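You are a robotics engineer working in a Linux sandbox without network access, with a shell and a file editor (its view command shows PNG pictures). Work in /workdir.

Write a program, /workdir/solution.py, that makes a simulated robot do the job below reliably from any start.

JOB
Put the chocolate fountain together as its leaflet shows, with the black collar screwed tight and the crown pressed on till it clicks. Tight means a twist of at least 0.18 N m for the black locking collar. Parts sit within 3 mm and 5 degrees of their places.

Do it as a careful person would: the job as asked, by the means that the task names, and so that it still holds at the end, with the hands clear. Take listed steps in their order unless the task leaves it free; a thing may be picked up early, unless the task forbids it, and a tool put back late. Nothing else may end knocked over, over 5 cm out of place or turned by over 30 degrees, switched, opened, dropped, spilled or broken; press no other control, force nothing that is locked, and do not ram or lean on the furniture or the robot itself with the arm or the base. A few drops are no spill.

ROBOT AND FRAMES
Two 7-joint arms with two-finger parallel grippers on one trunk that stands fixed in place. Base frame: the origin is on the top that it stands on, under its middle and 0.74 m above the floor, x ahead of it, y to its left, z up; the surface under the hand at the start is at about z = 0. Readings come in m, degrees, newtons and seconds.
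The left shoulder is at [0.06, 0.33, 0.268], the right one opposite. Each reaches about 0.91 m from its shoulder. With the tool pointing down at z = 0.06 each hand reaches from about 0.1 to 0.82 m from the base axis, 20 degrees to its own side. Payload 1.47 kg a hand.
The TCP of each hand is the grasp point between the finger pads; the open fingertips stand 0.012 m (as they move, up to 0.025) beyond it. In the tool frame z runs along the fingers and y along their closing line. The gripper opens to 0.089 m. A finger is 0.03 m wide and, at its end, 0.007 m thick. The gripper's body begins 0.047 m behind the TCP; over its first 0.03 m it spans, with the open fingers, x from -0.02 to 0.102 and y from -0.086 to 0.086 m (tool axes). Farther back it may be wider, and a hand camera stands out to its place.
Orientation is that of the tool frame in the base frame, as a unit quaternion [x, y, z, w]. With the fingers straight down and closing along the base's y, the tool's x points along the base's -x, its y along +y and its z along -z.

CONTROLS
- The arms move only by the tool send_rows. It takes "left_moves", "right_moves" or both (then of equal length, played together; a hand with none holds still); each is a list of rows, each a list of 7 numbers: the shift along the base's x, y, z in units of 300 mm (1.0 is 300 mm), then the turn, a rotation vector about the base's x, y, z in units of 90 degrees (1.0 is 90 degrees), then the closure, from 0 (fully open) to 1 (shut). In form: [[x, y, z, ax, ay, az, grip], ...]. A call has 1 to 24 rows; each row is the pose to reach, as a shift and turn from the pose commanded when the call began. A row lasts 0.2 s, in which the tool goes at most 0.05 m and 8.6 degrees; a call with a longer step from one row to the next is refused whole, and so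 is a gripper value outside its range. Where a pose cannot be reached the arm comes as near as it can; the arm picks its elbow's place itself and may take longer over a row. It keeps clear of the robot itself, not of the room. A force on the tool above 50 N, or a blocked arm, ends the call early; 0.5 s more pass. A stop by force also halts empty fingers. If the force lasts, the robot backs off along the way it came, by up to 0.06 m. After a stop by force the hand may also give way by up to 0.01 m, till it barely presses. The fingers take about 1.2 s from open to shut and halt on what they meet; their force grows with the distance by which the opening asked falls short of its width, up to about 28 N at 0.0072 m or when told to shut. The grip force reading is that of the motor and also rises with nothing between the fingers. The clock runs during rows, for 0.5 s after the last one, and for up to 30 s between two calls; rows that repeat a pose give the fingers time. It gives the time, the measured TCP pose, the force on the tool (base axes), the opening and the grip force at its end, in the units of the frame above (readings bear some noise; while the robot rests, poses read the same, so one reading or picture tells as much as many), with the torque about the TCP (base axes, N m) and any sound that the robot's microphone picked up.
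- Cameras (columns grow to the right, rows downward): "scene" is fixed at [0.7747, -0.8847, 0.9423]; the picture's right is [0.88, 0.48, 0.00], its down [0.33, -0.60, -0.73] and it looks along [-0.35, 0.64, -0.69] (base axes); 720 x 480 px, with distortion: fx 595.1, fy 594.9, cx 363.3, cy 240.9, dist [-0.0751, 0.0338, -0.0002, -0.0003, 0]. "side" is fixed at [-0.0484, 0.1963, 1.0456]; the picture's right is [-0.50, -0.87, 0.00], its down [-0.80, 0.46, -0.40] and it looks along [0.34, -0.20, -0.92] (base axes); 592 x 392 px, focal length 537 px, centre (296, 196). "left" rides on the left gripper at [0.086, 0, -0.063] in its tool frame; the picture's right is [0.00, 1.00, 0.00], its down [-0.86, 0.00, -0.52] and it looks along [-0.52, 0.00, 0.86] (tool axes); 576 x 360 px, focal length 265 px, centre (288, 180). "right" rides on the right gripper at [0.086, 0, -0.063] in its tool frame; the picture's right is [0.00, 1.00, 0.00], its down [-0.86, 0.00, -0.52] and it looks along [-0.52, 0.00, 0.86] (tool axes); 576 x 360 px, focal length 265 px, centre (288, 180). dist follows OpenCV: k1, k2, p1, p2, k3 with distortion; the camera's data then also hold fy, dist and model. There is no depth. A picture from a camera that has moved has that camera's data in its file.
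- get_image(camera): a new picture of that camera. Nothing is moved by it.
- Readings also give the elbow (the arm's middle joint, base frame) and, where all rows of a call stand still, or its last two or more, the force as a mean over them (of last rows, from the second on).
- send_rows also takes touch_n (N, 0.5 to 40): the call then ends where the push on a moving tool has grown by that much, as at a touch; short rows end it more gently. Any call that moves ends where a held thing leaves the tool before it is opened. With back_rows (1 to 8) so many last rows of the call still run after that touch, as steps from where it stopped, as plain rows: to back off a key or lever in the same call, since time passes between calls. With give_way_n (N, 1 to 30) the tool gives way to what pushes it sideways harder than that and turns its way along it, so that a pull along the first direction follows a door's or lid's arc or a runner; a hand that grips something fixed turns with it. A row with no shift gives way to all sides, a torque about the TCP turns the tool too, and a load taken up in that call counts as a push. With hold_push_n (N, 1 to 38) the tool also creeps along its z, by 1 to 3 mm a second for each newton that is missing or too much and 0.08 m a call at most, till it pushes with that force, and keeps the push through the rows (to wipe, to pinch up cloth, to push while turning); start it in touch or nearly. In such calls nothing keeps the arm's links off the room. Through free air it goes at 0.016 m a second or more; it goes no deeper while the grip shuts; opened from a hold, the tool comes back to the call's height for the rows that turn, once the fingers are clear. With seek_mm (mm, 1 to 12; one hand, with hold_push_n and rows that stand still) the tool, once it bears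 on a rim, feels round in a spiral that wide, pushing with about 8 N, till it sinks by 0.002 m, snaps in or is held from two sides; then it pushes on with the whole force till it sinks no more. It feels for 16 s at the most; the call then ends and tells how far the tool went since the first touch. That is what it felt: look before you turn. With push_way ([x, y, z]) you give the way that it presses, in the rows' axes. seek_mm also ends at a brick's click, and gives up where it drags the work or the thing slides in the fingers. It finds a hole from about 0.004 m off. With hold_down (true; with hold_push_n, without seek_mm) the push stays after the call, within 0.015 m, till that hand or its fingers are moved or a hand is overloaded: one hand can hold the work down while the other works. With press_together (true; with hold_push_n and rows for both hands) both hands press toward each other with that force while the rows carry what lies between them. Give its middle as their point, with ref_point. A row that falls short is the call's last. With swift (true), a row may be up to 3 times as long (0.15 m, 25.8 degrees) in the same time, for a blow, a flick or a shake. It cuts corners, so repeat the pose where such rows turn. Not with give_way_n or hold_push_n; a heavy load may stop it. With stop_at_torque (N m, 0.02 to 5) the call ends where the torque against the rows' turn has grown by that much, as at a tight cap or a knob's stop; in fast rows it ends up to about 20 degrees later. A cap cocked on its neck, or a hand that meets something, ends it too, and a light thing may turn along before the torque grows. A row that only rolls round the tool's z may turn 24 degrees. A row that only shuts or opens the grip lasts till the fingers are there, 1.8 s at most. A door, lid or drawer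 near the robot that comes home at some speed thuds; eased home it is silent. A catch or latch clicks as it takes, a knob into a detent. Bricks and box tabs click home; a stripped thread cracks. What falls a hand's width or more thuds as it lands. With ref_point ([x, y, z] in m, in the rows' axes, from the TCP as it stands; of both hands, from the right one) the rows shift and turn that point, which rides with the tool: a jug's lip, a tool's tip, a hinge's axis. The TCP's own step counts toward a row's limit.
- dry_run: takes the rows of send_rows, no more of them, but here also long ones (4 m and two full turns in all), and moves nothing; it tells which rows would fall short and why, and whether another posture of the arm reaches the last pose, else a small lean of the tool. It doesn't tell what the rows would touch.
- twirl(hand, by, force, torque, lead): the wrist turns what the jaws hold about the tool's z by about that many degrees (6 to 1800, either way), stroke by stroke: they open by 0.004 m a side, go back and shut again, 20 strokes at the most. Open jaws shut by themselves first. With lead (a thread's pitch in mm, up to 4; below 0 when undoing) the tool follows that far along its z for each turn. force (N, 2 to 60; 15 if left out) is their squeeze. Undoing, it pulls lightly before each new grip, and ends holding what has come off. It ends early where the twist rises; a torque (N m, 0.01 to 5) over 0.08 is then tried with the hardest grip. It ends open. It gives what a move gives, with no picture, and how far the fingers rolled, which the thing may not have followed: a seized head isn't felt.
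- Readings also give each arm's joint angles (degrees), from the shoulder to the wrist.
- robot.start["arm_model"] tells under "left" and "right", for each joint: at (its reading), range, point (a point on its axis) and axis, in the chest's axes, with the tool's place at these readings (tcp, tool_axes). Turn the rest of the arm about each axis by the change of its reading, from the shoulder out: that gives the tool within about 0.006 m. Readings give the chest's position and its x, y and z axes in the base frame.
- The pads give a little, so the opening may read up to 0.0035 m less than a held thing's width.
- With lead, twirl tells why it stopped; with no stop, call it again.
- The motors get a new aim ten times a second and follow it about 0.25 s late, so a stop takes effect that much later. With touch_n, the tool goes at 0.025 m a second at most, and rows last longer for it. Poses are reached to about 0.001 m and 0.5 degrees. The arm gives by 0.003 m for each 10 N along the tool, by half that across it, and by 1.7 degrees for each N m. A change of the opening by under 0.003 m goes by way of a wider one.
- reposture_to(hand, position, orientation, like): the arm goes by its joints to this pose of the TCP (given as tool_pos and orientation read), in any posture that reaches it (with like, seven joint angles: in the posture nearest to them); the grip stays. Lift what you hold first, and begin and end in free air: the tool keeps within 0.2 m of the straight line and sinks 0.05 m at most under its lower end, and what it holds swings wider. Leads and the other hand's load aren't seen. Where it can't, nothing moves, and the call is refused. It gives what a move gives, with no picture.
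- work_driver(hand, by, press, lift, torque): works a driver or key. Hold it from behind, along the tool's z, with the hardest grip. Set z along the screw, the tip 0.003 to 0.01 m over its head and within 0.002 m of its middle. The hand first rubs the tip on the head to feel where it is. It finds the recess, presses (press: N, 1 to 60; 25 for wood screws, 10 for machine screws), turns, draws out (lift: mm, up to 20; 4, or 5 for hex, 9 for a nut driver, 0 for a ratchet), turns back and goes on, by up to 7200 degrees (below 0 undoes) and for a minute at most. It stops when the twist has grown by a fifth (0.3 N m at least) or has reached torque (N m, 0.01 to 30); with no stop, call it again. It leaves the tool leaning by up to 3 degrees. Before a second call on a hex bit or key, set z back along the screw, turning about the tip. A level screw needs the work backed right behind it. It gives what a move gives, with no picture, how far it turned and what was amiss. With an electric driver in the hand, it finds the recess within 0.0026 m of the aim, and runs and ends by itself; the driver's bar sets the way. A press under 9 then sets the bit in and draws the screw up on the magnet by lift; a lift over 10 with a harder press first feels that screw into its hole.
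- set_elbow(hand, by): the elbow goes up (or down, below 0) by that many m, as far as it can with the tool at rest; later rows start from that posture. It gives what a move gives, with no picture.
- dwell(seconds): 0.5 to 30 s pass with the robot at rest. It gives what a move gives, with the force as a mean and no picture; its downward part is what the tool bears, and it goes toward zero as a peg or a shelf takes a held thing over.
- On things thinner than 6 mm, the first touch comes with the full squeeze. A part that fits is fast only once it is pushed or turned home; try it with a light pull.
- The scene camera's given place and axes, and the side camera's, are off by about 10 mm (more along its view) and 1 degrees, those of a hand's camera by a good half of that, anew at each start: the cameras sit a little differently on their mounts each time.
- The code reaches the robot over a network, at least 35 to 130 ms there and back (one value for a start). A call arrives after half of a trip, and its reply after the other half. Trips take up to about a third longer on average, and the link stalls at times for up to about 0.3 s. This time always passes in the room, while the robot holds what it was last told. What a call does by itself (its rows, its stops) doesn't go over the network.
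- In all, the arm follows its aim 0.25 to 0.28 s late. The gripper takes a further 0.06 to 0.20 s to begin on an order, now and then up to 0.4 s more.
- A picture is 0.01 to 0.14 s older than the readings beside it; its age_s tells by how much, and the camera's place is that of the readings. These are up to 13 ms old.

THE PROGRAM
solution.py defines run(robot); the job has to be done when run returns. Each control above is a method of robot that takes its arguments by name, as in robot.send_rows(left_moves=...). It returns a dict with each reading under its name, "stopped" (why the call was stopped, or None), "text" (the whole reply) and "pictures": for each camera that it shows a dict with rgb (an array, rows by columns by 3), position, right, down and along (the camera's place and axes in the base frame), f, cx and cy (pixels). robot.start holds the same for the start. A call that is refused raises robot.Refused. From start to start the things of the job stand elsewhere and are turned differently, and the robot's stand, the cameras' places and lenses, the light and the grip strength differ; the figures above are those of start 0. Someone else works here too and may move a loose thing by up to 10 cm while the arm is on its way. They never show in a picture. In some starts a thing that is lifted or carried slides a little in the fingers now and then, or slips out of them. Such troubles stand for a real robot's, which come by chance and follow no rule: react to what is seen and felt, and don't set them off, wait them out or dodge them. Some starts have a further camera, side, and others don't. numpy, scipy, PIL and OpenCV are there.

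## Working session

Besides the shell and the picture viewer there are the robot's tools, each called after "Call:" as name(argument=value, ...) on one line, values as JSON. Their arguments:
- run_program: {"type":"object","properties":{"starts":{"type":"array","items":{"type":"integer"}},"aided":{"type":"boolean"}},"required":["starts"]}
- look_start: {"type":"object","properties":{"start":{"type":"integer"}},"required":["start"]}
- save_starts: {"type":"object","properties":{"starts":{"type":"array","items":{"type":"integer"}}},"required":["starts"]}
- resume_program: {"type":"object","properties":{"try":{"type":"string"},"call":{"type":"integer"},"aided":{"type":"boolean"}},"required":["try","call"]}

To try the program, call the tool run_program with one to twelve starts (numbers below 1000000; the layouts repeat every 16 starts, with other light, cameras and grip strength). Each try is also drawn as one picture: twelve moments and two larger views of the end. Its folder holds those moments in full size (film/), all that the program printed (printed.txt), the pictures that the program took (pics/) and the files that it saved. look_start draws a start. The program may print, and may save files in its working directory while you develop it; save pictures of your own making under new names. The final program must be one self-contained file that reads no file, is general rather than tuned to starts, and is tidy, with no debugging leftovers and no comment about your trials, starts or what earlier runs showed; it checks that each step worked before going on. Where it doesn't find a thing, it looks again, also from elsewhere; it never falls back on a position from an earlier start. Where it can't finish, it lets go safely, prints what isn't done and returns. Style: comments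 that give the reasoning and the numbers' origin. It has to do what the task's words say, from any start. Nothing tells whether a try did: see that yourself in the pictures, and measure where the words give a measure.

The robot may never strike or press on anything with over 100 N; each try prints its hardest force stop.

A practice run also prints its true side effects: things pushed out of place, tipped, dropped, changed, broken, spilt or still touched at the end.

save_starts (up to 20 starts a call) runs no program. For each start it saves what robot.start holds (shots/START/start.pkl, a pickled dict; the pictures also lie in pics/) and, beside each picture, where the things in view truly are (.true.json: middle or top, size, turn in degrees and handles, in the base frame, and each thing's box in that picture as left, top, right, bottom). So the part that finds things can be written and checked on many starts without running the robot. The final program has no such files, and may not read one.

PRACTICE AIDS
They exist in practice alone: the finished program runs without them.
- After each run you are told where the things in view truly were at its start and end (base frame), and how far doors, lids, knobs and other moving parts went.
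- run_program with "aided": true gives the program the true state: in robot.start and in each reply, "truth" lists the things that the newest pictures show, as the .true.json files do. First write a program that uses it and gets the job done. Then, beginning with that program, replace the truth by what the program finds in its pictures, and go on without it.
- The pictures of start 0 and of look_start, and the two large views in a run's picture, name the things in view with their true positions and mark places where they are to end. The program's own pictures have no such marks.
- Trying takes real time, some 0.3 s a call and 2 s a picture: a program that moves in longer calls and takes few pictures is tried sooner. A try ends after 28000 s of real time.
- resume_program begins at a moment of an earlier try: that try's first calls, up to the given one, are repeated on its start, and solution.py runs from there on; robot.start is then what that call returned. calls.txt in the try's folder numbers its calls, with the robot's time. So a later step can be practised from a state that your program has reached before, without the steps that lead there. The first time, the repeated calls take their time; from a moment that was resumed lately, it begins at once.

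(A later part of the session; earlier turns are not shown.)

```bash
cd /workdir && cat src/f_moves.py
```

```text
# --------------------------------------------------------------------------------------- moving

# An option's tools are the pose that matters and then the way out from it; its load is the hand as balls.
Option = collections.namedtuple("Option", "cost tools load")
# A plan has the number of its option, the posture at its first pose, and that at its last.
Plan = collections.namedtuple("Plan", "cost option posture entry")
# Postures that hold an idle arm high and out of the way, the left one clear of the fridge.
PARKED = {"left": np.array([22.0, -5, 5, 50, 0, 75, 0]), "right": np.array([-25.0, -20, 0, 70, 0, 90, 0])}
STILL = np.zeros(3)


class Link:
    """The robot's controls, with the newest readings kept, and the sounds that were heard."""

    def __init__(self, robot):
        self.robot, self.reply, self.sounds = robot, robot.start, ""

    def call(self, control, **arguments):
        try:
            reply = getattr(self.robot, control)(**arguments)
        except self.robot.Refused as refusal:
            raise Blocked("%s was refused: %s" % (control, refusal)) from None
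        if "left_tool_pos" in reply:
            self.reply = reply
        self.sounds += str(reply.get("heard", ""))
        if "left the tool" in (reply.get("stopped") or ""):
            raise Trouble("the part slipped out of the fingers")
        return reply


def with_part(hand, name, in_hand):
    """The balls of a hand and those of the part in it, in the tool frame."""
    cover = BULKS[name].cover
    return np.vstack([hand, np.c_[in_hand.to_world(cover[:, :3]), cover[:, 3]]])


class Arm:
    """One arm: its readings, what it holds, and moves that keep clear of the room."""
    TRAVEL_MARGIN, CARRY_MARGIN = 0.02, 0.015

    def __init__(self, link, hand, room):
        self.link, self.hand, self.room, self.other = link, hand, room, None
        self.closure, self.held, self.in_hand = 0.0, None, None
        self.bias, self.trail, self.chance = np.zeros(6), [], np.random.default_rng(0)

    def reading(self, name):
        return np.array(self.link.reply[self.hand + "_" + name])

    @property
    def q(self):
        return self.reading("joint angles")

    @property
    def gap(self):
        return float(self.reading("finger_gap"))

    @property
    def read_tool(self):
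        return Pose(self.reading("tool_pos"), Rotation.from_quat(self.reading("orientation")).as_matrix())

    @property
    def tool(self):
        """The tool's pose as the camera's data give it; the plain reading is off by a steady mm."""
        return Pose(self.read_tool.p + self.bias[:3], turn(self.bias[3:]) @ self.read_tool.R)

    def load(self):
        """The hand and what it holds, as balls in the tool frame."""
        return with_part(hand_balls(self.gap), self.held, self.in_hand) if self.held else hand_balls(self.gap)

    def link_balls(self):
        return np.c_[arm_centres(self.hand, self.q), LINK_RADII]

    def all_balls(self, bare=False):
        load = hand_balls(self.gap) if bare else self.load()
        return np.vstack([self.link_balls(), np.c_[self.tool.to_world(load[:, :3]), load[:, 3]]])

    # ------------------------------------------------------------------------------- clearance

    def from_other(self, centres, radii):
        """The least distance of these balls from the other arm, less the 2 cm that the robot keeps itself."""
        other, centres = np.float32(self.other.all_balls()), np.float32(centres)
        other = other[other[:, 3] > 0.01]  # the fingers' small balls lie within those 2 cm of larger ones
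        squared = (centres ** 2).sum(-1)[..., None] + (other[:, :3] ** 2).sum(1) - 2 * centres @ other[:, :3].T
        return ((np.sqrt(np.abs(squared)) - other[:, 3]).min(-1) - radii).min(-1) - 0.03

    def load_clearance(self, p, R, load, skip=()):
        """For tool poses (any leading shape), the room that the load has to each obstacle (first axis)."""
        centres = p[..., None, :] + load[:, :3] @ np.swapaxes(R, -1, -2)
        distances = self.room.distances(centres, skip) + [capsule_distance(centres, FEET + KEEP_OUT)]
        return np.array([(d - load[:, 3]).min(-1) for d in distances] + [self.from_other(centres, load[:, 3])])

    def link_clearance(self, q):
        """The same for the links, at postures q."""
        centres, radii = arm_centres(self.hand, q), LINK_RADII + LINK_PADDING
        feet = np.where(LINK_OF_BALL > 2, capsule_distance(centres, FEET), 1)
        distances = [(d - radii).min(-1) for d in self.room.distances(centres) + [feet]]
        near, far = LINK_OF_BALL <= 1, LINK_OF_BALL == 5
        ends = np.concatenate([centres[..., far, :], forward(self.hand, q)[0][..., None, :]], -2)
        own = np.linalg.norm(ends[..., None, :] - centres[..., None, near, :], axis=-1).min((-1, -2)) - 0.11
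        return np.array(distances + [own, self.from_other(centres, radii)])

    def clearance(self, q, load, ceiling=1.0):
        """Both together; and in case it slips, a held part must stay over the table and under the ceiling."""
        rows = [self.link_clearance(q), self.load_clearance(*forward(self.hand, q), load)]
        if self.held:
            middle = self.held_middle(q) - [*self.room.board, 0]
            high = [LEAFLET_FOOT + 0.04, TABLE_HIGH[1], ceiling]
            rows.append(np.c_[middle[:, :2] - TABLE_LOW, high - middle].T - 0.04)
        return np.concatenate(rows)

    def held_middle(self, q):
        p, R = forward(self.hand, q)
        return p + R @ self.in_hand.to_world(SHAPES[self.held].middle)

    def hand_room(self, option, skip=()):
        """The least room that an option leaves the hand. The fingers may come as near to the floor as they like."""
        p, R = np.array([t.p for t in option.tools]), np.array([t.R for t in option.tools])
        room = self.load_clearance(p, R, option.load, skip).min(1)
        return min(room[0] + 0.02 * (room[0] > 0), room[1:].min())

    # -------------------------------------------------------------------------------- planning

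    def free_postures(self, options, skip, effort):
        """Yields batches of (costs, option numbers, postures) that reach the options, the cheapest first.

        The hand need not keep clear of the parts named in skip. A posture costs what effort says,
        and more for being cramped and for nearing a limit or a singularity.
        """
        q, which = postures(self.hand, [option.tools[0] for option in options])
        cost = (np.array([option.cost for option in options], float)[which] + effort(q, which)
                + 4 * np.maximum(15 - np.minimum(q - JOINT_LOW, JOINT_HIGH - q), 0).sum(1)
                + np.maximum(np.abs(q[:, 2]) - 60, 0) + 3 * np.maximum(25 - np.abs(q[:, 5]), 0))
        hand_room = functools.lru_cache(None)(lambda i: self.hand_room(options[i], skip))
        order = np.argsort(cost)
        for batch in np.split(order, range(800, len(order), 800)):
            room = np.array([hand_room(i) for i in which[batch]])
            batch, room = batch[room > 0], room[room > 0]
            if len(batch):
                link_room = self.link_clearance(q[batch]).min(0)
                total = cost[batch] + 4000 * np.maximum(0.025 - link_room, 0) + 6000 * np.maximum(0.015 - room, 0)
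                best = [k for k in np.argsort(total) if link_room[k] > 0]
                if best:
                    yield total[best], which[batch[best]], q[batch[best]]

    def plans(self, options, skip=(), effort=None):
        """Yields Plans, best first; unless told otherwise, the effort is the motion to get there."""
        tries = collections.Counter()
        effort = effort or (lambda q, _: 0.5 * joint_distance(q, self.q))
        for batch in self.free_postures(options, skip, effort) if options else ():
            for cost, option, q in zip(*batch):
                tries[option] += 1
                way = self.straight_way(q, options[option].tools[1:]) if tries[option] <= 3 else None
                if way is not None:
                    yield Plan(cost, option, q, way[-1])

    def straight_way(self, q, tools):
        """The postures from q straight through these poses, or None if the links cannot go that way."""
        way = np.array([q])
        for tool in tools:
            leg = follow(self.hand, way[-1], tool)
            if leg is None or self.link_clearance(leg[1:]).min() < 0:
                return None
            way = np.vstack([way, leg[1:]])
        return way

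    def free_part(self, q, tools):
        """Of a way out from posture q through these poses: as many of them as are free, and the last posture."""
        for count, tool in enumerate(tools):
            way = self.straight_way(q, [tool])
            room = None if way is None else self.clearance(way, self.load())
            if way is None or (room.min(1) < np.minimum(room[:, 0] - 0.003, self.CARRY_MARGIN)).any():
                return tools[:count], q
            q = way[-1]
        return tools, q

    def route(self, goal, rise):
        """Postures from here to the goal, between which the joints can turn evenly; None if there are none.

        A held part goes no more than rise over the higher end of its way.
        """
        start, load = self.q, self.load()
        ends = np.array([start, goal])
        ceiling = self.held_middle(ends)[:, 2].max() + 0.04 + self.TRAVEL_MARGIN + rise if self.held else None
        # Where an end lies nearer to an obstacle than the margin, the way must only come no nearer.
        least = np.minimum(self.clearance(ends, load, ceiling).min(1) - 0.002, self.TRAVEL_MARGIN)[:, None]

        def advance(a, b):
            """The farthest posture on the way from a to b that is free."""
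            way = np.linspace(a, b, int(np.abs(a - b).max() / 2.5) + 2)
            for first in range(1, len(way), 12):
                blocked = (self.clearance(way[first:first + 12], load, ceiling) < least).any(0)
                if blocked.any():
                    return way[max(first + blocked.argmax() - 2, 0)]
            return b

        # Two trees of free ways grow from the ends toward random postures until they meet.
        trees, chance = ([[start]], [[goal]]), self.chance
        for attempt in range(300):
            aim = start + (goal - start) * chance.random() + chance.normal(0, min(10 + attempt, 50), 7)
            aim = np.clip(aim, JOINT_LOW + 3, JOINT_HIGH - 3) if attempt else goal
            met = []
            for tree in trees[::(-1) ** attempt]:
                branch = min(tree, key=lambda way: np.linalg.norm(way[-1] - aim))
                aim = advance(branch[-1], aim)
                met.append(branch + [aim])
                tree += [met[-1]] * bool(np.abs(aim - branch[-1]).max() > 3)
            if np.allclose(met[0][-1], met[1][-1]):
                out, back = met[::(-1) ** attempt]
                stops, route = out[1:] + back[-2::-1], [start]
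                while stops:
                    last = max([0] + [i for i, stop in enumerate(stops) if advance(route[-1], stop) is stop])
                    route, stops = route + [stops[last]], stops[last + 1:]
                return route
        return None

    # ----------------------------------------------------------------------------------- going

    def enter(self, plans):
        """Travel to the entry of the first of these plans that a free way leads to, and return it."""
        plans = list(itertools.islice(plans, 6))
        for rise, count in ((0.04, 3), (0.12, 3), (1.0, 6))[0 if self.held else 2:]:
            for plan in plans[:count]:
                route = self.route(plan.entry, rise)
                if route:
                    self.trail = route
                    self.travel(route)
                    return plan
        if plans and self.trail and self.retrace():
            return self.enter(plans)
        raise Blocked("the %s arm finds no free way" % self.hand)

    def retrace(self):
        """Leave a tight spot by the way that the arm came, if that is still free; returns whether it did."""
        route, self.trail = [self.q] + self.trail[::-1], []
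        room = self.clearance(np.vstack([np.linspace(a, b, 60) for a, b in zip(route, route[1:])]), self.load())
        if (room.min(1) < np.minimum(room[:, 0], 0) - 0.003).any():
            return False
        self.travel(route)
        return True

    def travel(self, route):
        """Go by the joints, in legs of 50 degrees so that the robot keeps to the planned way."""
        for a, b in zip(route, route[1:]):
            for q in np.linspace(a, b, int(np.abs(a - b).max() / 50) + 2)[1:]:
                p, R = forward(self.hand, q)
                try:
                    stopped = self.link.call("reposture_to", hand=self.hand, position=p.tolist(), like=q.tolist(),
                                             orientation=Rotation.from_matrix(R).as_quat().tolist())["stopped"]
                except Blocked:  # the robot may dislike a folded posture, and yet go straight to its pose
                    if not self.free_part(self.q, [Pose(p, R)])[0]:
                        raise
                    stopped = self.move(Pose(p, R))
                if stopped:
                    raise Trouble("the %s arm was stopped on its way: %s" % (self.hand, stopped))

    def park(self):
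        goal = np.r_[PARKED[self.hand][:6], np.clip(self.q[6], -150, 150)]
        if np.linalg.norm(arm_centres(self.hand, self.q) - arm_centres(self.hand, goal), axis=1).max() > 0.05:
            self.enter([Plan(0, 0, goal, goal)])

    def rows(self, rows, **options):
        """Play rows of (shift, rotation vector in radians), 24 a call; returns why they were stopped, if so."""
        rows, done = np.array([[*np.divide(shift, 0.3), *np.divide(twist, np.pi / 2), 0] for shift, twist in rows]), 0
        for part in np.split(rows, range(24, len(rows), 24)):
            moves = {self.hand + "_moves": (part - done + np.eye(7)[6] * self.closure).tolist()}
            stopped, done = self.link.call("send_rows", **moves, **options)["stopped"], part[-1]
            if stopped:
                return stopped
        return None

    def move(self, tool, step=0.025, **options):
        """Go straight toward this pose, by at most step and 6 degrees a row, easing in and out."""
        shift, twist = tool.p - self.tool.p, twist_between(self.tool.R, tool.R)
        count = int(max(np.linalg.norm(shift) / step, np.linalg.norm(twist) / 0.105))
        shares = np.cumsum([0.5] + [1.0] * count + [0.5]) / (count + 1)
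        return self.rows([(shift * share, twist * share) for share in shares], **options)

    def sink(self, depth, touches):
        """Go down till the load touches; returns whether it did.

        A stop takes effect 0.25 s late and each mm more presses with 3 N, so the tool creeps
        at 1 mm a row near the depths at which touches are to be expected.
        """
        depths = [0.0]
        while depths[-1] < depth:
            near = any(-0.003 < touch - depths[-1] < 0.007 for touch in touches)
            depths.append(depths[-1] + (0.001 if near else 0.004))
        return bool(self.shift([-UP * down for down in depths[1:]], touch_n=3))

    def shift(self, shifts, **options):
        return self.rows([(shift, np.zeros(3)) for shift in shifts], **options)

    def wrench(self, about):
        """After rows that ended at rest: the force on the tool, and the torque about a point."""
        force = self.reading("mean force")
        return force, self.reading("wrist_torque") + np.cross(self.tool.p - about, force)

    def go(self, tool):
        """Move through free air, where nothing should stop the arm."""
        stopped = self.move(tool)
        if np.linalg.norm(self.tool.p - tool.p) > 0.006:
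            raise Trouble("the %s arm fell short: %s" % (self.hand, stopped))

    def back_off(self):
        """Draw the hand back along its fingers, else up, till it is 2 cm clear of all things."""
        tool, best = self.tool, (-1.0, None)
        for length, way in itertools.product((0.05, 0.08, 0.12), (-tool.axis, UP)):
            line = [tool.moved(way * share * length) for share in np.linspace(0, 1, 9)]
            room = self.load_clearance(np.array([t.p for t in line]), tool.R, self.load())
            is_free = (room.min(1) > np.minimum(room[:, 0], 0.01) - 0.004).all()
            if is_free and follow(self.hand, self.q, line[-1]) is not None:
                best = max(best, (min(room[:, -1].min(), 0.02), line[-1]), key=lambda found: found[0])
        self.move(best[1] or tool.moved(-tool.axis * 0.05))

    def set_gap(self, gap):
        self.closure = float(np.clip(1 - gap / FULL_GAP, 0, 1))
        self.shift([STILL] * 2)
```

```bash
cd /workdir && cat src/g_scout.py; sed -n 195,212p src/h_job.py
```

```text
# ----------------------------------------------------------------------------- finding the parts

# Large parts first: once found, they mask the pictures for the smaller ones of their colour.
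SEARCH_ORDER = ("basin", "large tier", "medium tier", "small tier", "tower", "auger", "ring", "crown", "collar")
# Three views from 0.42 m cover the right arm's side of the table; the left arm's are their mirror images.
SURVEY = np.array([(0.42, -0.28, 0), (0.12, -0.2, 0), (0.33, 0.03, 0)])
TALLEST = 0.17  # the tower standing on the board, and 1 cm
LYING = {"tower": 94, "auger": 90, "crown": 75}  # the tilt of a part that lies on its two widest rims


def lying(name):
    return [SHAPES[name].resting(LYING.get(name, 90), heading) for heading in range(0, 360, 15)]


def attitudes_of(name):
    """The attitudes in which a part can come to rest, in groups; it is laid out in one of the first group."""
    groups = [lying(name), [Pose()]] if name == "tower" else [[Pose()], lying(name)]
    # Long parts don't stay on their heads, and the ring and the collar are alike at both ends.
    return groups + [[SHAPES[name].resting(180, 0)]] * (name not in ("tower", "auger", "ring", "collar"))


def viewpoints(arm, target, distance, elevation, unlike):
    """Options to see the target from about this elevation, and from another side than the eyes in unlike."""
    chance = np.random.default_rng(len(unlike))
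    low, high = (0, -25, -70, -0.3, -0.3), (360, 25, 90, 0.3, 0.05)
    heading, side, lean, across, upward = chance.uniform(low, high, (1100, 5)).T
    axes = rot_z(heading + 90) @ rot_y(side) @ rot_z(-90.0) @ rot_y(180 - lean)
    # The target may lie off the picture's middle (across, upward), but not down among the fingers.
    sights = (axes @ CAMERA_MOUNT.R @ unit(np.c_[across, upward, np.ones_like(side)])[..., None])[..., 0]
    costs = 4 * np.abs(np.degrees(np.arcsin(-sights[:, 2])) - elevation) + 60 * np.hypot(across, upward)
    for eye in unlike:
        costs += 4 * np.maximum(55 - np.degrees(np.arccos(np.clip(sights @ unit(target - eye), -1, 1))), 0)
    line, other = target - sights[:, None] * np.linspace(0.06, distance, 12)[:, None], arm.other.all_balls(bare=True)
    # The robot's stand or the other arm may be in the line of sight.
    to_other = (distance_matrix(line.reshape(-1, 3), other[:, :3]) - other[:, 3]).reshape(len(line), -1)
    for distances in (capsule_distance(line, STAND + FEET), to_other):
        costs += 200 * (distances.min(1) < 0.015)
    places, load = target - sights * distance - axes @ CAMERA_MOUNT.p, arm.load()
    return [Option(costs[i], [Pose(places[i], axes[i])], load) for i in np.argsort(costs)[:350]]


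class Scout:
    """Finds the parts with the hand cameras, and keeps their poses in the room."""

    def __init__(self, arms, room):
        self.arms, self.room = arms, room
        self.cameras = {hand: Camera() for hand in HANDS}
        self.seen = collections.defaultdict(list)  # for each part, the views that showed it where it is
        self.last_place = {}

    def picture(self, arm):
        time.sleep(0.3)  # a picture is up to 0.14 s old, and the arm has only just come to rest
        picture = arm.link.call("get_image", camera=arm.hand)["pictures"][arm.hand]
        robot_balls = np.vstack([arm.link_balls(), arm.other.all_balls(bare=True), FIXED_BALLS])
        view = View(picture, self.cameras[arm.hand], arm.gap, robot_balls)
        arm.bias = view.camera.compare(view.stated, arm.read_tool)
        return view

    def look(self, arm, target, distance, elevation, unlike=()):
        """A view of the target from another side than the views in unlike."""
        arm.other.park()
        arm.enter(arm.plans(viewpoints(arm, target, distance, elevation, [view.eye.p for view in unlike])))
        return self.picture(arm)

    def arm_for(self, target):
        return self.arms["left" if target[1] > 0 else "right"]

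    def survey(self):
        """Look over the table, calibrate both cameras, and find the board and all parts."""
        room, views = self.room, []
        room.unknown = TALLEST
        for hand in ("left", "right"):
            views += [self.look(self.arms[hand], target * MIRROR[hand], 0.42, 80) for target in SURVEY]
            find_fingers(views[-len(SURVEY):])
        room.board = find_board(views)
        balance(views, room.board)
        base = next(ColourMap(views, "brown", room.ground(), [room.leaflet()]).places("base", [Pose()], 1), None)
        if base is None:
            raise Trouble("the fountain's base is not in sight")
        # The base, seen from three sides, tells how each camera sits on its mount.
        base = Pose([*base.p[:2], BOARD_TOP])
        for hand in HANDS:
            close = []
            for _ in range(3):
                close.append(self.look(self.arms[hand], base.p + UP * 0.08, 0.26, 50, close))
            views += close
            own = [view for view in views if view.camera is self.cameras[hand]]
            base = fit(own, "base", [base], grid(0.016, 0.002), LEVEL_SHIFT)
            base = adjust(own, {"base": base}, LEVEL_SHIFT, calibrate=True, reaches=(8, 6, 4, 3, 2, 2))["base"]
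        room.parts["base"], room.board, doubtful = base, trim_board(views, room.board), []
        for name in SEARCH_ORDER:
            found = search(views, name, attitudes_of(name)[0], room)
            if found and found[0][0] > LIKELY:
                room.parts[name] = found[0][1]
            if not found or found[0][0] < (LIKELY + CERTAIN) / 2 or name == "tower":  # any upright bar looks like it
                doubtful.append(name)
            if name == "medium tier":
                self.calibrate(views)
        for name, pose in room.parts.items():
            self.seen[name] = best_views(views, name, pose, room.without(name), 3)
        for name in doubtful:
            with contextlib.suppress(Trouble):  # it is looked for again at its turn, when the table is emptier
                if name not in room.parts or not self.inspect(name):
                    self.find(name)
        room.unknown = 0.0

    def calibrate(self, views):
        """Refine the cameras' mounts on all parts that stand flat on the board: they lie far apart."""
        flat = {name: Pose([*pose.p[:2], BOARD_TOP]) for name, pose in self.room.parts.items()
                if angle_between(pose.axis, UP) < 4 and abs(pose.p[2] - BOARD_TOP) < 0.005}
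        self.room.parts.update(adjust(views, flat, LEVEL_SHIFT, calibrate=True, reaches=(4, 3, 2, 2)))

    def forget(self, name, place=None):
        pose = self.room.parts.pop(name, None)
        self.last_place[name] = pose.p if place is None and pose else place
        self.seen[name] = []

    def confirm(self, name, view):
        """Whether this view shows the part about where it is thought to be; if so, its pose is refined."""
        pose, others = self.room.parts[name], self.room.without(name)
        alone = fit([view], name, [pose], grid(0.007, 0.001), ANY_WAY, others)
        score = match([view], name, alone, others)
        if score < CERTAIN:  # among many other poses one may suit a little better by chance
            other = fit([view], name, variants(name, pose, self.room), grid(0.016, 0.0015), ANY_WAY, others)
            if match([view], name, other, others) > score + 0.06:
                alone, score = other, match([view], name, other, others)
        # A part that shows just where the earlier views put it needs less proof.
        if score < LIKELY - 0.08 * is_near(name, alone, pose):
            return False
        # Earlier views tell its depth better than one view does, unless it has moved since.
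        views = self.seen[name][-3:] + [view]
        fits = [adjust(views, {name: guess}, ANY_WAY, others, reaches=(4, 3, 2, 2, 1.5))[name]
                for guess in (pose, alone)]
        fits = [pose for pose in fits if match([view], name, pose, others) > score - 0.06]
        if not fits:
            views, fits = [view], [alone]
        pose = max(fits, key=lambda pose: match(views, name, pose, others))
        self.seen[name], self.room.parts[name] = views, pose
        if angle_between(pose.axis, UP) < 4:  # nearly level on the table or the board means exactly so
            middle = pose.to_world(SHAPES[name].middle)
            for floor in (0.0, BOARD_TOP):
                if abs(pose.p[2] - floor) < 0.003:
                    self.room.parts.update(adjust(views, {name: Pose([*middle[:2], floor])}, LEVEL_SHIFT, others))
        return True

    def inspect(self, name, first=None):
        """See closely whether a part is about where it is thought to be; it is forgotten if it is not."""
        if any(self.confirm(name, view) for view in self.views_of(name, first)):
            return True
        self.forget(name)
        return False

    def find(self, name, seat=None):
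        """Look for a part: round its last place, then all over the table, then all over it from other sides.

        With the pose of its seat, it is also looked for on its way down there.
        """
        room, last, views = self.room, self.last_place.get(name), []
        rounds = [[(self.arms[hand], target * MIRROR[hand], distance, elevation) for hand in HANDS for target in SURVEY]
                  for distance, elevation in ((0.36, 80), (0.36, 55))]
        if last is not None:
            rounds.insert(0, [(self.arm_for(last), last * [1, 1, 0], 0.33, elevation) for elevation in (80, 55)])
        before, room.unknown = room.unknown, max(room.unknown, min(SHAPES[name].height + 0.02, TALLEST))
        room.suspects = [(name, seat.moved(UP * rise)) for rise in (0, 0.04)] if seat else []
        try:
            for looks in rounds:
                for look in looks:
                    with contextlib.suppress(Blocked):
                        views.append(self.look(*look, unlike=views[-1:]))
                if not views:
                    continue
                found = [item for attitudes in attitudes_of(name) for item in search(views, name, attitudes, room)]
                others = room.without(name)
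                if seat:
                    near = best_views(views, name, seat, others, 3)
                    pose = fit(near, name, [seat], grid(0.002, 0.002, np.arange(0, 0.14, 0.002)), ANY_WAY, others)
                    found.append((match(near, name, pose, others), pose))
                for score, pose in sorted(found, key=lambda item: -item[0])[:2]:
                    if score > LIKELY - 0.05:
                        room.parts[name], self.seen[name] = pose, best_views(views, name, pose, others, 3)
                        if self.inspect(name):
                            return
        finally:
            room.unknown, room.suspects = before, []
        raise Trouble("the %s is nowhere to be seen" % name)

    def track(self, views, names, held=()):
        """Follow the fountain's axis by the named parts on it; returns whether they showed.

        A held part is measured in the same pictures, so that the cameras' own errors drop out.
        """
        def best(start, reach, step):
            parts = {name: pose.moved(start * (name in names)) for name, pose in self.room.parts.items()}
            others = {name: [item for item in parts.items() if item[0] != name] + list(held) for name in names}
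            traces = [Trace.of_part(view, name, parts[name], others[name], 3.0) for view in views for name in names]
            shifts = grid(reach, step)
            scores = sum(trace.support(shifts) for trace in traces) / (sum(trace.trust.sum() for trace in traces) + 30)
            return scores.max(), start + shifts[scores.argmax()]

        # It scores 0.5 to 0.75 where it stands and up to 0.42 elsewhere. Someone may have moved it by 0.1 m.
        score, shift = best(np.zeros(3), 0.004, 0.0004)
        if score < 0.45:
            score, shift = best(best(np.zeros(3), 0.11, 0.002)[1], 0.006, 0.0005)
            if score < 0.53:
                return False
        self.room.parts.update({name: self.room.parts[name].moved(shift) for name in names})
        return True

    def shows(self, name, view):
        """Whether the view shows the fountain, and a part within 2 mm of where it was put on it."""
        if not self.track([view], self.room.mounted + [name]):
            return False
        pose, others, shifts = self.room.parts[name], self.room.without(name), grid(0.0015, 0.0005, (-0.001, 0, 0.001))
        pose = pose.moved(shifts[agreement([view], name, pose, others, shifts).argmax()])
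        return match([view], name, pose, others) > LIKELY - 0.04

    def views_of(self, name, first=None):
        """Yields the first view, if one is given, then up to two new close views of a part from other sides."""
        middle, views = self.room.parts[name].to_world(SHAPES[name].middle), [first] * bool(first)
        yield from views
        distance = max(0.2, self.room.unknown + 0.1)
        for elevation in (65, 50):
            with contextlib.suppress(Blocked):
                views.append(self.look(self.arm_for(middle), middle, distance, elevation, views))
                yield views[-1]

    def measure_held(self, arm, from_beside):
        """Measure how the part sits in the fingers. It may have slid along the pads, or turned between them.

        The hand's own camera sees that foreshortened; the other hand's can see it squarely, from beside.
        """
        name, middle = arm.held, SHAPES[arm.held].middle
        views, others = [self.picture(arm)], self.room.without(name)
        tool, doubt = views[0].tool, ANY_WAY / 3
        pose, (x, y, z) = tool * arm.in_hand, tool.R.T
        if from_beside:
            target, ahead = pose.to_world(middle / 2), np.cross(y, UP)
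            with contextlib.suppress(Blocked):
                options = viewpoints(arm.other, target, 0.28, 25, [target + ahead, target - ahead])
                arm.other.enter(arm.other.plans(options))
                views.append(self.picture(arm.other))
            arm.other.park()
        near = adjust(views, {name: pose}, doubt, others, reaches=(5, 4, 3, 2, 2, 1.5))[name]
        score = agreement(views, name, near, others)[0]
        if score < 0.7:
            pads = tool.to_world(UP * (fingertip(arm.gap) - 0.008))
            droops = range(-18, 19, 3) if name == "basin" and score < 0.55 else [0]  # its wall is curved
            guesses = [pose.turned(turn(np.radians(y * angle + x * droop)), pads)
                       for angle in range(-30, 31, 3) for droop in droops]
            far = fit(views, name, guesses, grid(0.014, 0.0014)[:, :2] @ [x, z], doubt, others)
            if agreement(views, name, far, others)[0] > score + 0.03:
                near = far
        arm.in_hand = tool.inverse() * near
        self.track(views, self.room.mounted, [(name, near)])
        return views
        return goal, direct

    # -------------------------------------------------------------------------------- handling

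    def reach_round(self, arm, name, plan, option, grip):
        """Bring the open fingers round a part, after a last look at it."""
        planned, middle = self.room.parts[name], SHAPES[name].middle
        arm.enter([plan])
        arm.set_gap(grip.opening)
        view = self.scout.picture(arm)
        if not (self.is_placed(name) and self.scout.shows(name, view) or self.scout.confirm(name, view)):
            self.scout.forget(name)
            raise Trouble("the %s is not where it was" % name)
        pose = self.room.parts[name]
        shift = pose.to_world(middle) - planned.to_world(middle)
        tilt = swing(planned.axis, pose.axis)
        tools = [tool.turned(tilt, planned.to_world(middle)).moved(shift) for tool in option.tools]
        as_planned = is_near(name, planned, pose) or (
```

```bash
cd /workdir && awk '{print $4,$5,$6,$7,$8,$9}' runs/042_start127/calls.txt | sort | uniq -c | sort -rn | head; awk '$2>800 && $2<930' runs/042_start127/calls.txt | tr '\n' ';' | sed 's/send_rows/sr/g; s/reposture_to/rp/g; s/get_image/IMG/g; s/ s / /g'; echo; ls runs/042_start127/pics | grep png | tr '\n' ' '; cat dev/hooks.py
```

```text
    401 send_rows     
    157 reposture_to     
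     76 get_image     
      2 twirl     
370 800.8 sr;371 802.0 sr;372 803.3 sr;373 804.5 sr;374 805.8 sr;375 807.0 sr;376 808.3 sr;377 809.5 sr;378 810.7 sr;379 812.0 sr;380 813.2 sr;381 814.4 sr;382 816.4 sr;383 817.7 sr;384 818.2 IMG;385 820.0 rp;386 822.2 rp;387 825.0 rp;388 826.5 sr;389 826.9 IMG;390 828.4 sr;391 830.6 sr;392 832.3 sr;393 833.5 sr;394 834.7 sr;395 835.9 sr;396 837.2 sr;397 838.5 sr;398 839.7 sr;399 841.0 sr;400 842.2 sr;401 843.5 sr;402 844.7 sr;403 845.9 sr;404 847.2 sr;405 848.4 sr;406 849.6 sr;407 851.9 sr;408 853.4 sr;409 853.9 IMG;410 856.2 rp;411 857.5 rp;412 860.3 rp;413 861.4 sr;414 861.9 IMG;415 863.3 sr;416 865.5 sr;417 867.2 sr;418 868.4 sr;419 869.7 sr;420 870.9 sr;421 872.1 sr;422 873.4 sr;423 874.6 sr;424 875.8 sr;425 877.1 sr;426 878.3 sr;427 879.6 sr;428 880.8 sr;429 882.1 sr;430 883.3 sr;431 884.5 sr;432 886.4 sr;433 887.9 sr;434 888.3 IMG;435 890.6 rp;436 892.8 rp;437 895.6 rp;438 896.6 sr;439 897.0 IMG;440 898.5 sr;441 900.7 sr;442 902.8 sr;443 904.1 sr;444 905.3 sr;445 906.5 sr;446 907.8 sr;447 909.0 sr;448 910.2 sr;449 911.5 sr;450 912.7 sr;451 914.0 sr;452 915.2 sr;453 916.4 sr;454 917.7 sr;455 918.9 sr;456 920.1 sr;457 922.4 sr;458 923.9 sr;459 924.4 IMG;460 926.0 rp;461 927.3 rp;462 929.3 rp;
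000_left.png 000_right.png 000_scene.png 000_side.png 007_left.png 011_left.png 013_left.png 020_right.png 023_right.png 026_right.png 029_right.png 034_right.png 037_right.png 041_left.png 045_left.png 050_left.png 057_right.png 065_right.png 075_right.png 092_right.png 095_left.png 104_right.png 112_left.png 121_left.png 130_left.png 137_left.png 153_right.png 156_right.png 162_left.png 170_left.png 179_left.png 190_left.png 200_left.png 211_left.png 222_left.png 228_left.png 248_left.png 255_left.png 263_left.png 269_left.png 276_right.png 286_right.png 290_left.png 299_right.png 306_right.png 316_right.png 320_right.png 322_right.png 329_right.png 338_right.png 345_right.png 349_right.png 358_right.png 370_right.png 376_left.png 385_left.png 394_left.png 400_right.png 409_right.png 432_right.png 437_left.png 458_left.png 463_left.png 484_left.png 489_left.png 509_left.png 514_left.png 535_left.png 540_left.png 561_left.png 566_left.png 586_left.png 592_left.png 612_left.png 617_left.png 638_left.png 643_left.png 663_left.png 668_left.png 689_left.png 

# ---- development hooks: log to files, never steer
import pickle, traceback, os
np.set_printoptions(precision=1, suppress=True, linewidth=200)
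NAMES={'black locking collar':'collar','brown crown cup':'crown','chocolate fountain base':'base','cream auger':'auger','large steel tier':'large tier','medium steel tier':'medium tier','small steel tier':'small tier','red sealing ring':'ring','steel chocolate basin':'basin','stepped steel tower':'tower','teal fountain board':'board','chocolate fountain leaflet':'leaflet'}
LIMITS=[110,8];TR={};SHOTS=[];LOGF=[];CTX={'clock':0,'n':0,'depth':0,'job':None,'cpu':time.process_time(),'t0':time.time(),'trouble':0}
def note(*a):
    if not LOGF: LOGF.append(open('log.txt','w'))
    print('%4.0f %4.0f'%(CTX['clock'],time.time()-CTX['t0']),'  '*CTX['depth'],*a,file=LOGF[0],flush=True)
def err(name,pose):
    t=TR.get(name)
    if pose is None: return 'none'+(' true %s t%s'%(t['centre'],t['tilt']) if t else '')
    m=pose.to_world(SHAPES[name].middle);s='at %s tilt %.1f'%(m*1000,angle_between(pose.axis,UP))
    if t:
        c=np.array(t['centre'])
        if name=='base': c=c+.005*np.array([np.cos(np.radians(t['yaw']+90)),np.sin(np.radians(t['yaw']+90)),0])
        s+=' ERR %s dt %.0f'%((m-c)*1000,angle_between(pose.axis,UP)-t['tilt'])+(' (old)' if t['n']!=CTX['pic'] else '')
    return s
_call=Link.call
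def _logged(self,control,**k):
    CTX['n']+=1;before=self.reply;raw=getattr(self.robot,control);got={}
    class R:
        Refused=self.robot.Refused
        def __getattr__(s,n):
            def f(**kk): got['r']=raw(**kk);return got['r']
            return f
    robot,self.robot=self.robot,R()
    try: return _call(self,control,**k)
    finally:
        self.robot=robot;r=got.get('r')
        if r is None: note('REFUSED',control)
        else:
            CTX['clock']=r.get('clock',CTX['clock'])
            if r.get('truth'):
                CTX['pic']=CTX['n'];t=r['truth'];t=t['things'] if isinstance(t,dict) else t
                if control=='get_image':
                    for x in t:
                        n=NAMES.get(x['name'],x['name']);o=TR.get(n);job=CTX['job']
                        if o and job and n in job.room.parts and o.get('free') and np.linalg.norm(np.subtract(o['centre'],x['centre']))>.004: note('MOVED',n,o['centre'],'->',x['centre'],'tilt',x['tilt'])
                        TR[n]=dict(x,n=CTX['n'],free=job and n in job.room.parts)
            extra={a:b for a,b in r.items() if not a.startswith(('stops so far','head pan','stopped in','left_','right_','chest','left joints','right joints')) and a not in('pictures','text','truth','clock','stopped','arm_model')}
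            h=k.get('hand') or ('left' if 'left_moves' in k else 'right')
            opts={a:b for a,b in k.items() if a not in('left_moves','right_moves','hand','position','orientation','like','camera')}
            if control!='get_image':
                q=np.array(r[h+'_joint angles']);F=np.array(r[h+'_wrist_force'])
                if extra or (r['stopped'] and 'changed by' not in r['stopped']) or control=='twirl' or np.abs(F).max()>9 or abs(r[h+'_wrist_torque'][2])>.12 or os.environ.get('ALL') or ('like' in k and np.abs(q-k['like']).max()>20):
                    note('.',CTX['n'],control,h,opts,'p',np.array(r[h+'_tool_pos'])*1000,'F',F,'T',np.array(r[h+'_wrist_torque'])*100,'gap %.1f'%(r[h+'_finger_gap']*1000),extra or '',(r['stopped'] or '')[:70],np.round(q-k['like']) if 'like' in k else '')
Link.call=_logged
def wrap(cls,meth,after=None,show=True):
    f=getattr(cls,meth)
    def g(self,*a,**k):
        names=[x if isinstance(x,str) else x.hand for x in a if isinstance(x,(str,Arm))]
        if show: note(meth,*names);CTX['depth']+=1
        t=time.process_time()
        try: r=f(self,*a,**k)
        except Trouble as e: note('TROUBLE in',meth,e);CTX['trouble']+=3*(meth=='find');raise
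        finally:
            if show: CTX['depth']-=1
        if after: after(self,r,time.process_time()-t,*a,**k)
        return r
    setattr(cls,meth,g)
def _pic(s,v,t,arm):
    if len(SHOTS)>LIMITS[0] or CTX['trouble']>LIMITS[1]: raise RuntimeError('dev limit')
    P=lambda p:(p.p,p.R)
    SHOTS.append(dict(n=CTX['n'],clock=CTX['clock'],hand=arm.hand,casts={h:c.cast for h,c in s.cameras.items()},gap=v.gap,balls=np.float32(v.robot_balls),png=cv2.imencode('.png',v.rgb)[1],stated=P(v.stated),f=v.focal,c=v.centre,
        places={h:P(c.place) for h,c in s.cameras.items()},mounts={h:P(c.mount) for h,c in s.cameras.items()},truth=dict(TR),parts={n:P(p) for n,p in s.room.parts.items()},board=s.room.board,held=arm.held,in_hand=P(arm.in_hand) if arm.held else None,q=arm.q,qo=arm.other.q));v.number=len(SHOTS)-1
wrap(Scout,'picture',_pic,False)
def _survey(s,r,t):
    note('cpu %.0f'%t,'mounts',[(c.mount.p*1000,Rotation.from_matrix(c.mount.R).as_rotvec()*1000,c.cast*100) for c in s.cameras.values()],'ahead',[round((CAMERA_MOUNT.inverse()*c.place).p[2]*1000,1) for c in s.cameras.values()],'bias',[a.bias*1000 for a in s.arms.values()])
    for n,p in s.room.parts.items(): note('  ',n,err(n,p))
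wrap(Scout,'survey',_survey);wrap(Scout,'inspect');wrap(Scout,'find')
wrap(Scout,'confirm',lambda s,r,t,name,view:note('confirm',name,'#%d'%view.number,r,'m %.2f'%match([view],name,s.room.parts[name],s.room.without(name)),'views',len(s.seen[name]),err(name,s.room.parts[name])),False)
def _held(s,V,t,arm,**k):
    v=V[0]
    p=v.tool*arm.in_hand;g=CTX['job'].grip.pose;nom=v.tool*g.inverse();m=SHAPES[arm.held].middle
    note('held',arm.held,'#%d'%v.number,'a',*['%.2f'%agreement([u],arm.held,p,s.room.without(arm.held))[0] for u in V],'slide',(p.to_world(m)-nom.to_world(m))@v.tool.R*1000,np.degrees(np.cross(nom.axis,p.axis)@v.tool.R),err(arm.held,p))
wrap(Scout,'measure_held',_held,False)
wrap(Scout,'track',lambda s,r,t,v,*a:note('track #%d'%v[-1].number,r,err('base',s.room.parts['base'])),False)
def _shows(s,r,t,name,v):
    pose,others,sh=s.room.parts[name],s.room.without(name),grid(0.0015,0.0005,(-0.001,0,0.001))
    note('shows',name,'#%d'%v.number,r,'m %.2f'%match([v],name,pose.moved(sh[agreement([v],name,pose,others,sh).argmax()]),others),err(name,pose))
wrap(Scout,'shows',_shows,False)
def _choose(s,r,t,name):
    goal,(arm,plan,option,grip)=r
    note('chose',arm.hand,'cost %.0f'%plan.cost,'lean %.0f'%angle_between(grip.pose.axis,-UP),'width %.1f open %.1f'%(grip.width*1000,grip.opening*1000),'q',np.round(plan.posture),'goal',goal.pose.p*1000,'cpu %.0f'%t)
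wrap(Job,'choose',_choose,False)
wrap(Job,'pick',lambda s,r,t,arm,*a:note('gripped gap %.1f'%(arm.gap*1000),'F',arm.reading('wrist_force'),'grip',arm.reading('grasp_force')),False)
wrap(Job,'carry',lambda s,r,t,arm,*a:note('carried gap %.1f'%(arm.gap*1000),'q',np.round(arm.q),'F',arm.reading('wrist_force')),False)
def _sink(arm,r,t,*a):
    p=arm.tool*arm.in_hand;g=CTX['job'].seat_goal(arm.held).pose;note('sank',arm.held,r,'off',(p.p-g.p)*1000)
wrap(Arm,'sink',_sink,False)
def _wrench(arm,r,t,about):
    p=arm.tool*arm.in_hand;g=CTX['job'].seat_goal(arm.held).pose;note('  probe off',(p.p-g.p)*1000,'F',r[0],'T',r[1]*100)
wrap(Arm,'wrench',_wrench,False)
wrap(Arm,'retrace',lambda s,r,t:note('PRINT retrace',s.hand,r),False)
for _m in ('mount','tighten','press','press_home','set_down','withdraw'): wrap(Job,_m)
wrap(Job,'recover',lambda s,r,t:CTX.update(trouble=CTX['trouble']+1))
_print=print
def print(*a,**k):
    if not k: note('PRINT',*a)
    _print(*a,**k)
_run=run
def run(robot):
    init=Job.__init__
    def i(s,r): init(s,r);CTX['job']=s
    Job.__init__=i
    try: _run(robot)
    except Exception: note(traceback.format_exc());print('CRASH')
    note('END calls',CTX['n'],'pics',len(SHOTS),'cpu %.0f'%(time.process_time()-CTX['cpu']))
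    note('TRUE',{n:(np.array(t['centre'])*1000,t['tilt']) for n,t in TR.items()})
    pickle.dump(SHOTS,open('shots.pkl','wb'))
_twist0=Job.twist
def _tw0(arm):
    t=_twist0(arm);note('twist %.2f'%t);return t
Job.twist=staticmethod(_tw0)
```

```bash
cd /workdir && cat > dev/cl.sh <<'E'
#!/bin/bash
# cl.sh RUN from to  (robot seconds)
awk -v a=$2 -v b=$3 '$2>a && $2<b' runs/$1/calls.txt | tr '\n' ';' | sed 's/send_rows/sr/g; s/reposture_to/rp/g; s/get_image/IMG/g; s/ s / /g'; echo
E
chmod +x dev/cl.sh; dev/cl.sh 042_start127 730 820; echo; dev/cl.sh 042_start129 330 560; echo; dev/cl.sh 042_start137 115 240; ls runs/042_start137/pics | grep png | tr '\n' ' '; echo;  ls runs/042_start129/pics | grep png | head -70| tr '\n' ' '; ls runs/042_start137/film; cat runs/042_start137/pics/092*.json | head -c 900
```

```text
333 731.1 sr;334 732.4 sr;335 734.2 rp;336 735.6 rp;337 737.5 sr;338 739.7 sr;339 740.1 IMG;340 741.4 sr;341 742.7 sr;342 745.9 sr;343 747.5 sr;344 751.6 sr;345 753.1 sr;346 754.6 sr;347 755.0 IMG;348 757.5 rp;349 765.9 rp;350 767.5 rp;351 768.7 rp;352 770.0 sr;353 770.4 IMG;354 772.2 sr;355 774.2 sr;356 776.3 sr;357 777.8 sr;358 779.0 sr;359 781.1 rp;360 783.8 sr;361 785.8 sr;362 786.2 IMG;363 787.9 sr;364 789.1 sr;365 792.5 sr;366 794.1 sr;367 797.1 sr;368 798.4 sr;369 799.6 sr;370 800.8 sr;371 802.0 sr;372 803.3 sr;373 804.5 sr;374 805.8 sr;375 807.0 sr;376 808.3 sr;377 809.5 sr;378 810.7 sr;379 812.0 sr;380 813.2 sr;381 814.4 sr;382 816.4 sr;383 817.7 sr;384 818.2 IMG;

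142 349.8 twirl;143 351.5 sr;144 352.5 sr;145 353.5 sr;146 354.8 sr;147 356.4 sr;148 357.8 sr;149 358.2 IMG;150 360.6 rp;151 361.9 rp;152 368.4 rp;153 370.8 rp;154 372.2 sr;155 372.6 IMG;156 374.3 sr;157 376.6 sr;158 378.2 sr;159 379.6 sr;160 381.1 rp;161 382.9 sr;162 384.8 sr;163 385.2 IMG;164 387.2 rp;165 387.6 IMG;166 389.4 rp;167 391.6 rp;168 392.0 IMG;169 394.7 rp;170 396.6 sr;171 397.9 sr;172 403.3 sr;173 404.7 sr;174 405.1 IMG;175 406.9 rp;176 409.0 rp;177 409.4 IMG;178 410.9 rp;179 412.4 rp;180 414.1 sr;181 415.4 sr;182 420.8 sr;183 421.8 sr;184 423.3 sr;185 423.7 IMG;186 425.6 rp;187 426.9 rp;188 427.4 IMG;189 428.9 rp;190 430.3 rp;191 432.1 sr;192 433.3 sr;193 438.8 sr;194 439.6 sr;195 441.0 sr;196 441.4 IMG;197 443.9 rp;198 445.4 rp;199 445.8 IMG;200 447.2 rp;201 448.6 rp;202 450.4 sr;203 451.7 sr;204 457.1 sr;205 458.1 sr;206 459.6 sr;207 460.8 sr;208 467.9 sr;209 469.3 sr;210 471.0 sr;211 471.4 IMG;212 473.5 rp;213 474.9 rp;214 475.3 IMG;215 477.5 rp;216 479.0 rp;217 480.5 rp;218 480.9 IMG;219 483.4 rp;220 485.0 rp;221 486.4 rp;222 487.7 rp;223 488.1 IMG;224 490.8 rp;225 492.3 rp;226 493.9 rp;227 495.5 rp;228 495.9 IMG;229 501.6 rp;230 503.9 rp;231 506.6 rp;232 508.1 rp;233 508.5 IMG;234 511.8 rp;235 512.2 IMG;236 514.5 rp;237 516.7 rp;238 517.8 rp;239 518.2 IMG;240 519.9 rp;241 521.6 rp;242 523.6 rp;243 526.7 rp;244 528.5 rp;245 530.3 rp;246 530.7 IMG;247 533.5 rp;248 535.1 rp;249 535.5 IMG;250 538.4 rp;251 539.9 rp;252 541.4 rp;253 541.9 IMG;254 548.2 rp;255 549.8 rp;256 552.9 rp;257 554.6 rp;258 555.1 IMG;259 558.0 rp;260 558.4 IMG;

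60 116.4 sr;61 118.6 sr;62 120.6 sr;63 122.0 sr;64 123.5 sr;65 123.9 IMG;66 125.5 rp;67 126.9 rp;68 129.9 rp;69 131.5 rp;70 134.3 sr;71 134.8 IMG;72 137.2 sr;73 139.6 sr;74 141.2 sr;75 142.5 sr;76 144.2 rp;77 146.0 sr;78 148.4 sr;79 148.8 IMG;80 157.6 rp;81 159.0 rp;82 160.4 rp;83 160.8 IMG;84 163.1 rp;85 163.5 IMG;86 165.9 rp;87 182.2 rp;88 183.6 rp;89 184.9 rp;90 185.3 IMG;91 188.1 rp;92 188.4 IMG;93 190.2 rp;94 205.4 rp;95 206.8 rp;96 208.3 rp;97 209.6 rp;98 210.6 rp;99 211.9 rp;100 213.1 sr;101 216.0 rp;102 217.6 sr;103 219.2 sr;104 220.7 sr;105 221.1 IMG;106 224.1 rp;107 225.6 rp;108 227.1 rp;109 227.5 IMG;110 230.0 rp;111 231.6 rp;112 233.1 rp;113 233.5 IMG;114 236.3 rp;115 236.7 IMG;116 238.7 rp;
000_left.png 000_right.png 000_scene.png 000_side.png 006_left.png 010_left.png 012_left.png 019_right.png 022_right.png 025_right.png 028_right.png 030_right.png 034_right.png 038_left.png 042_left.png 047_left.png 054_right.png 062_right.png 072_right.png 083_right.png 090_left.png 100_left.png 105_left.png 107_right.png 113_left.png 115_right.png 130_left.png 134_left.png 139_left.png 141_left.png 145_left.png 148_left.png 156_left.png 165_left.png 179_left.png 183_right.png 187_left.png 190_right.png 211_left.png 218_right.png 228_right.png 241_right.png 249_left.png 269_left.png 277_right.png 281_right.png 283_right.png 288_right.png 292_right.png 294_right.png 299_right.png 302_right.png 304_right.png 310_right.png 314_right.png 316_right.png 322_right.png 327_right.png 329_right.png 336_left.png 349_left.png 355_right.png 360_right.png 362_right.png 368_right.png 379_right.png 381_right.png 
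000_left.png 000_right.png 000_scene.png 000_side.png 007_left.png 014_left.png 017_left.png 022_right.png 026_right.png 028_right.png 032_right.png 035_right.png 038_right.png 045_left.png 050_left.png 056_left.png 063_right.png 070_right.png 080_right.png 095_right.png 103_left.png 113_left.png 125_left.png 134_right.png 144_right.png 155_right.png 165_right.png 180_right.png 187_left.png 195_left.png 197_left.png 201_right.png 207_left.png 210_right.png 219_left.png 222_right.png 231_left.png 234_right.png 247_left.png 250_left.png 254_left.png 260_left.png 265_left.png 270_right.png 273_right.png 277_right.png 284_left.png 287_left.png 292_left.png 297_right.png 299_right.png 303_right.png 308_left.png 311_left.png 315_left.png 320_left.png 325_left.png 331_right.png 333_right.png 336_right.png 346_left.png 349_left.png 353_left.png 359_right.png 361_right.png 364_right.png 368_left.png 373_left.png 377_left.png 383_left.png 00_0s.png
01_23s.png
02_49s.png
03_92s.png
04_122s.png
05_158s.png
06_230s.png
07_288s.png
08_360s.png
09_566s.png
10_764s.png
11_935s.pngcat: 'runs/042_start137/pics/092*.json': No such file or directory
```

```bash
cd /workdir && cat > dev/pics.py <<'E'
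import sys,cv2,numpy as np
run,cols,k=sys.argv[1],int(sys.argv[2]),float(sys.argv[3])
import glob
ims=[]
for n in sys.argv[4:]:
    f=(glob.glob('/workdir/runs/%s/pics/%s*.png'%(run,n))+glob.glob('/workdir/runs/%s/film/%s*.png'%(run,n)))[0]
    im=cv2.resize(cv2.imread(f),(int(576*k),int(360*k)),interpolation=cv2.INTER_AREA if k<1 else cv2.INTER_CUBIC)
    cv2.putText(im,f.split('/')[-1][:-4],(4,16),0,.5,(0,255,255),1);ims.append(im)
while len(ims)%cols: ims.append(ims[0]*0)
cv2.imwrite('/workdir/dev/v.png',np.vstack([np.hstack(ims[i:i+cols]) for i in range(0,len(ims),cols)]))
E
python3 dev/pics.py 042_start137 3 0.9 083 090 100 105 107 113 115 04_122 05_158 && cp dev/v.png dev/v137.png; python3 dev/pics.py 042_start129 3 0.9 180 187 195 197 201 207 210 219 222 231 234 247 && cp dev/v.png dev/v129.png
```

```text
(no output)
```

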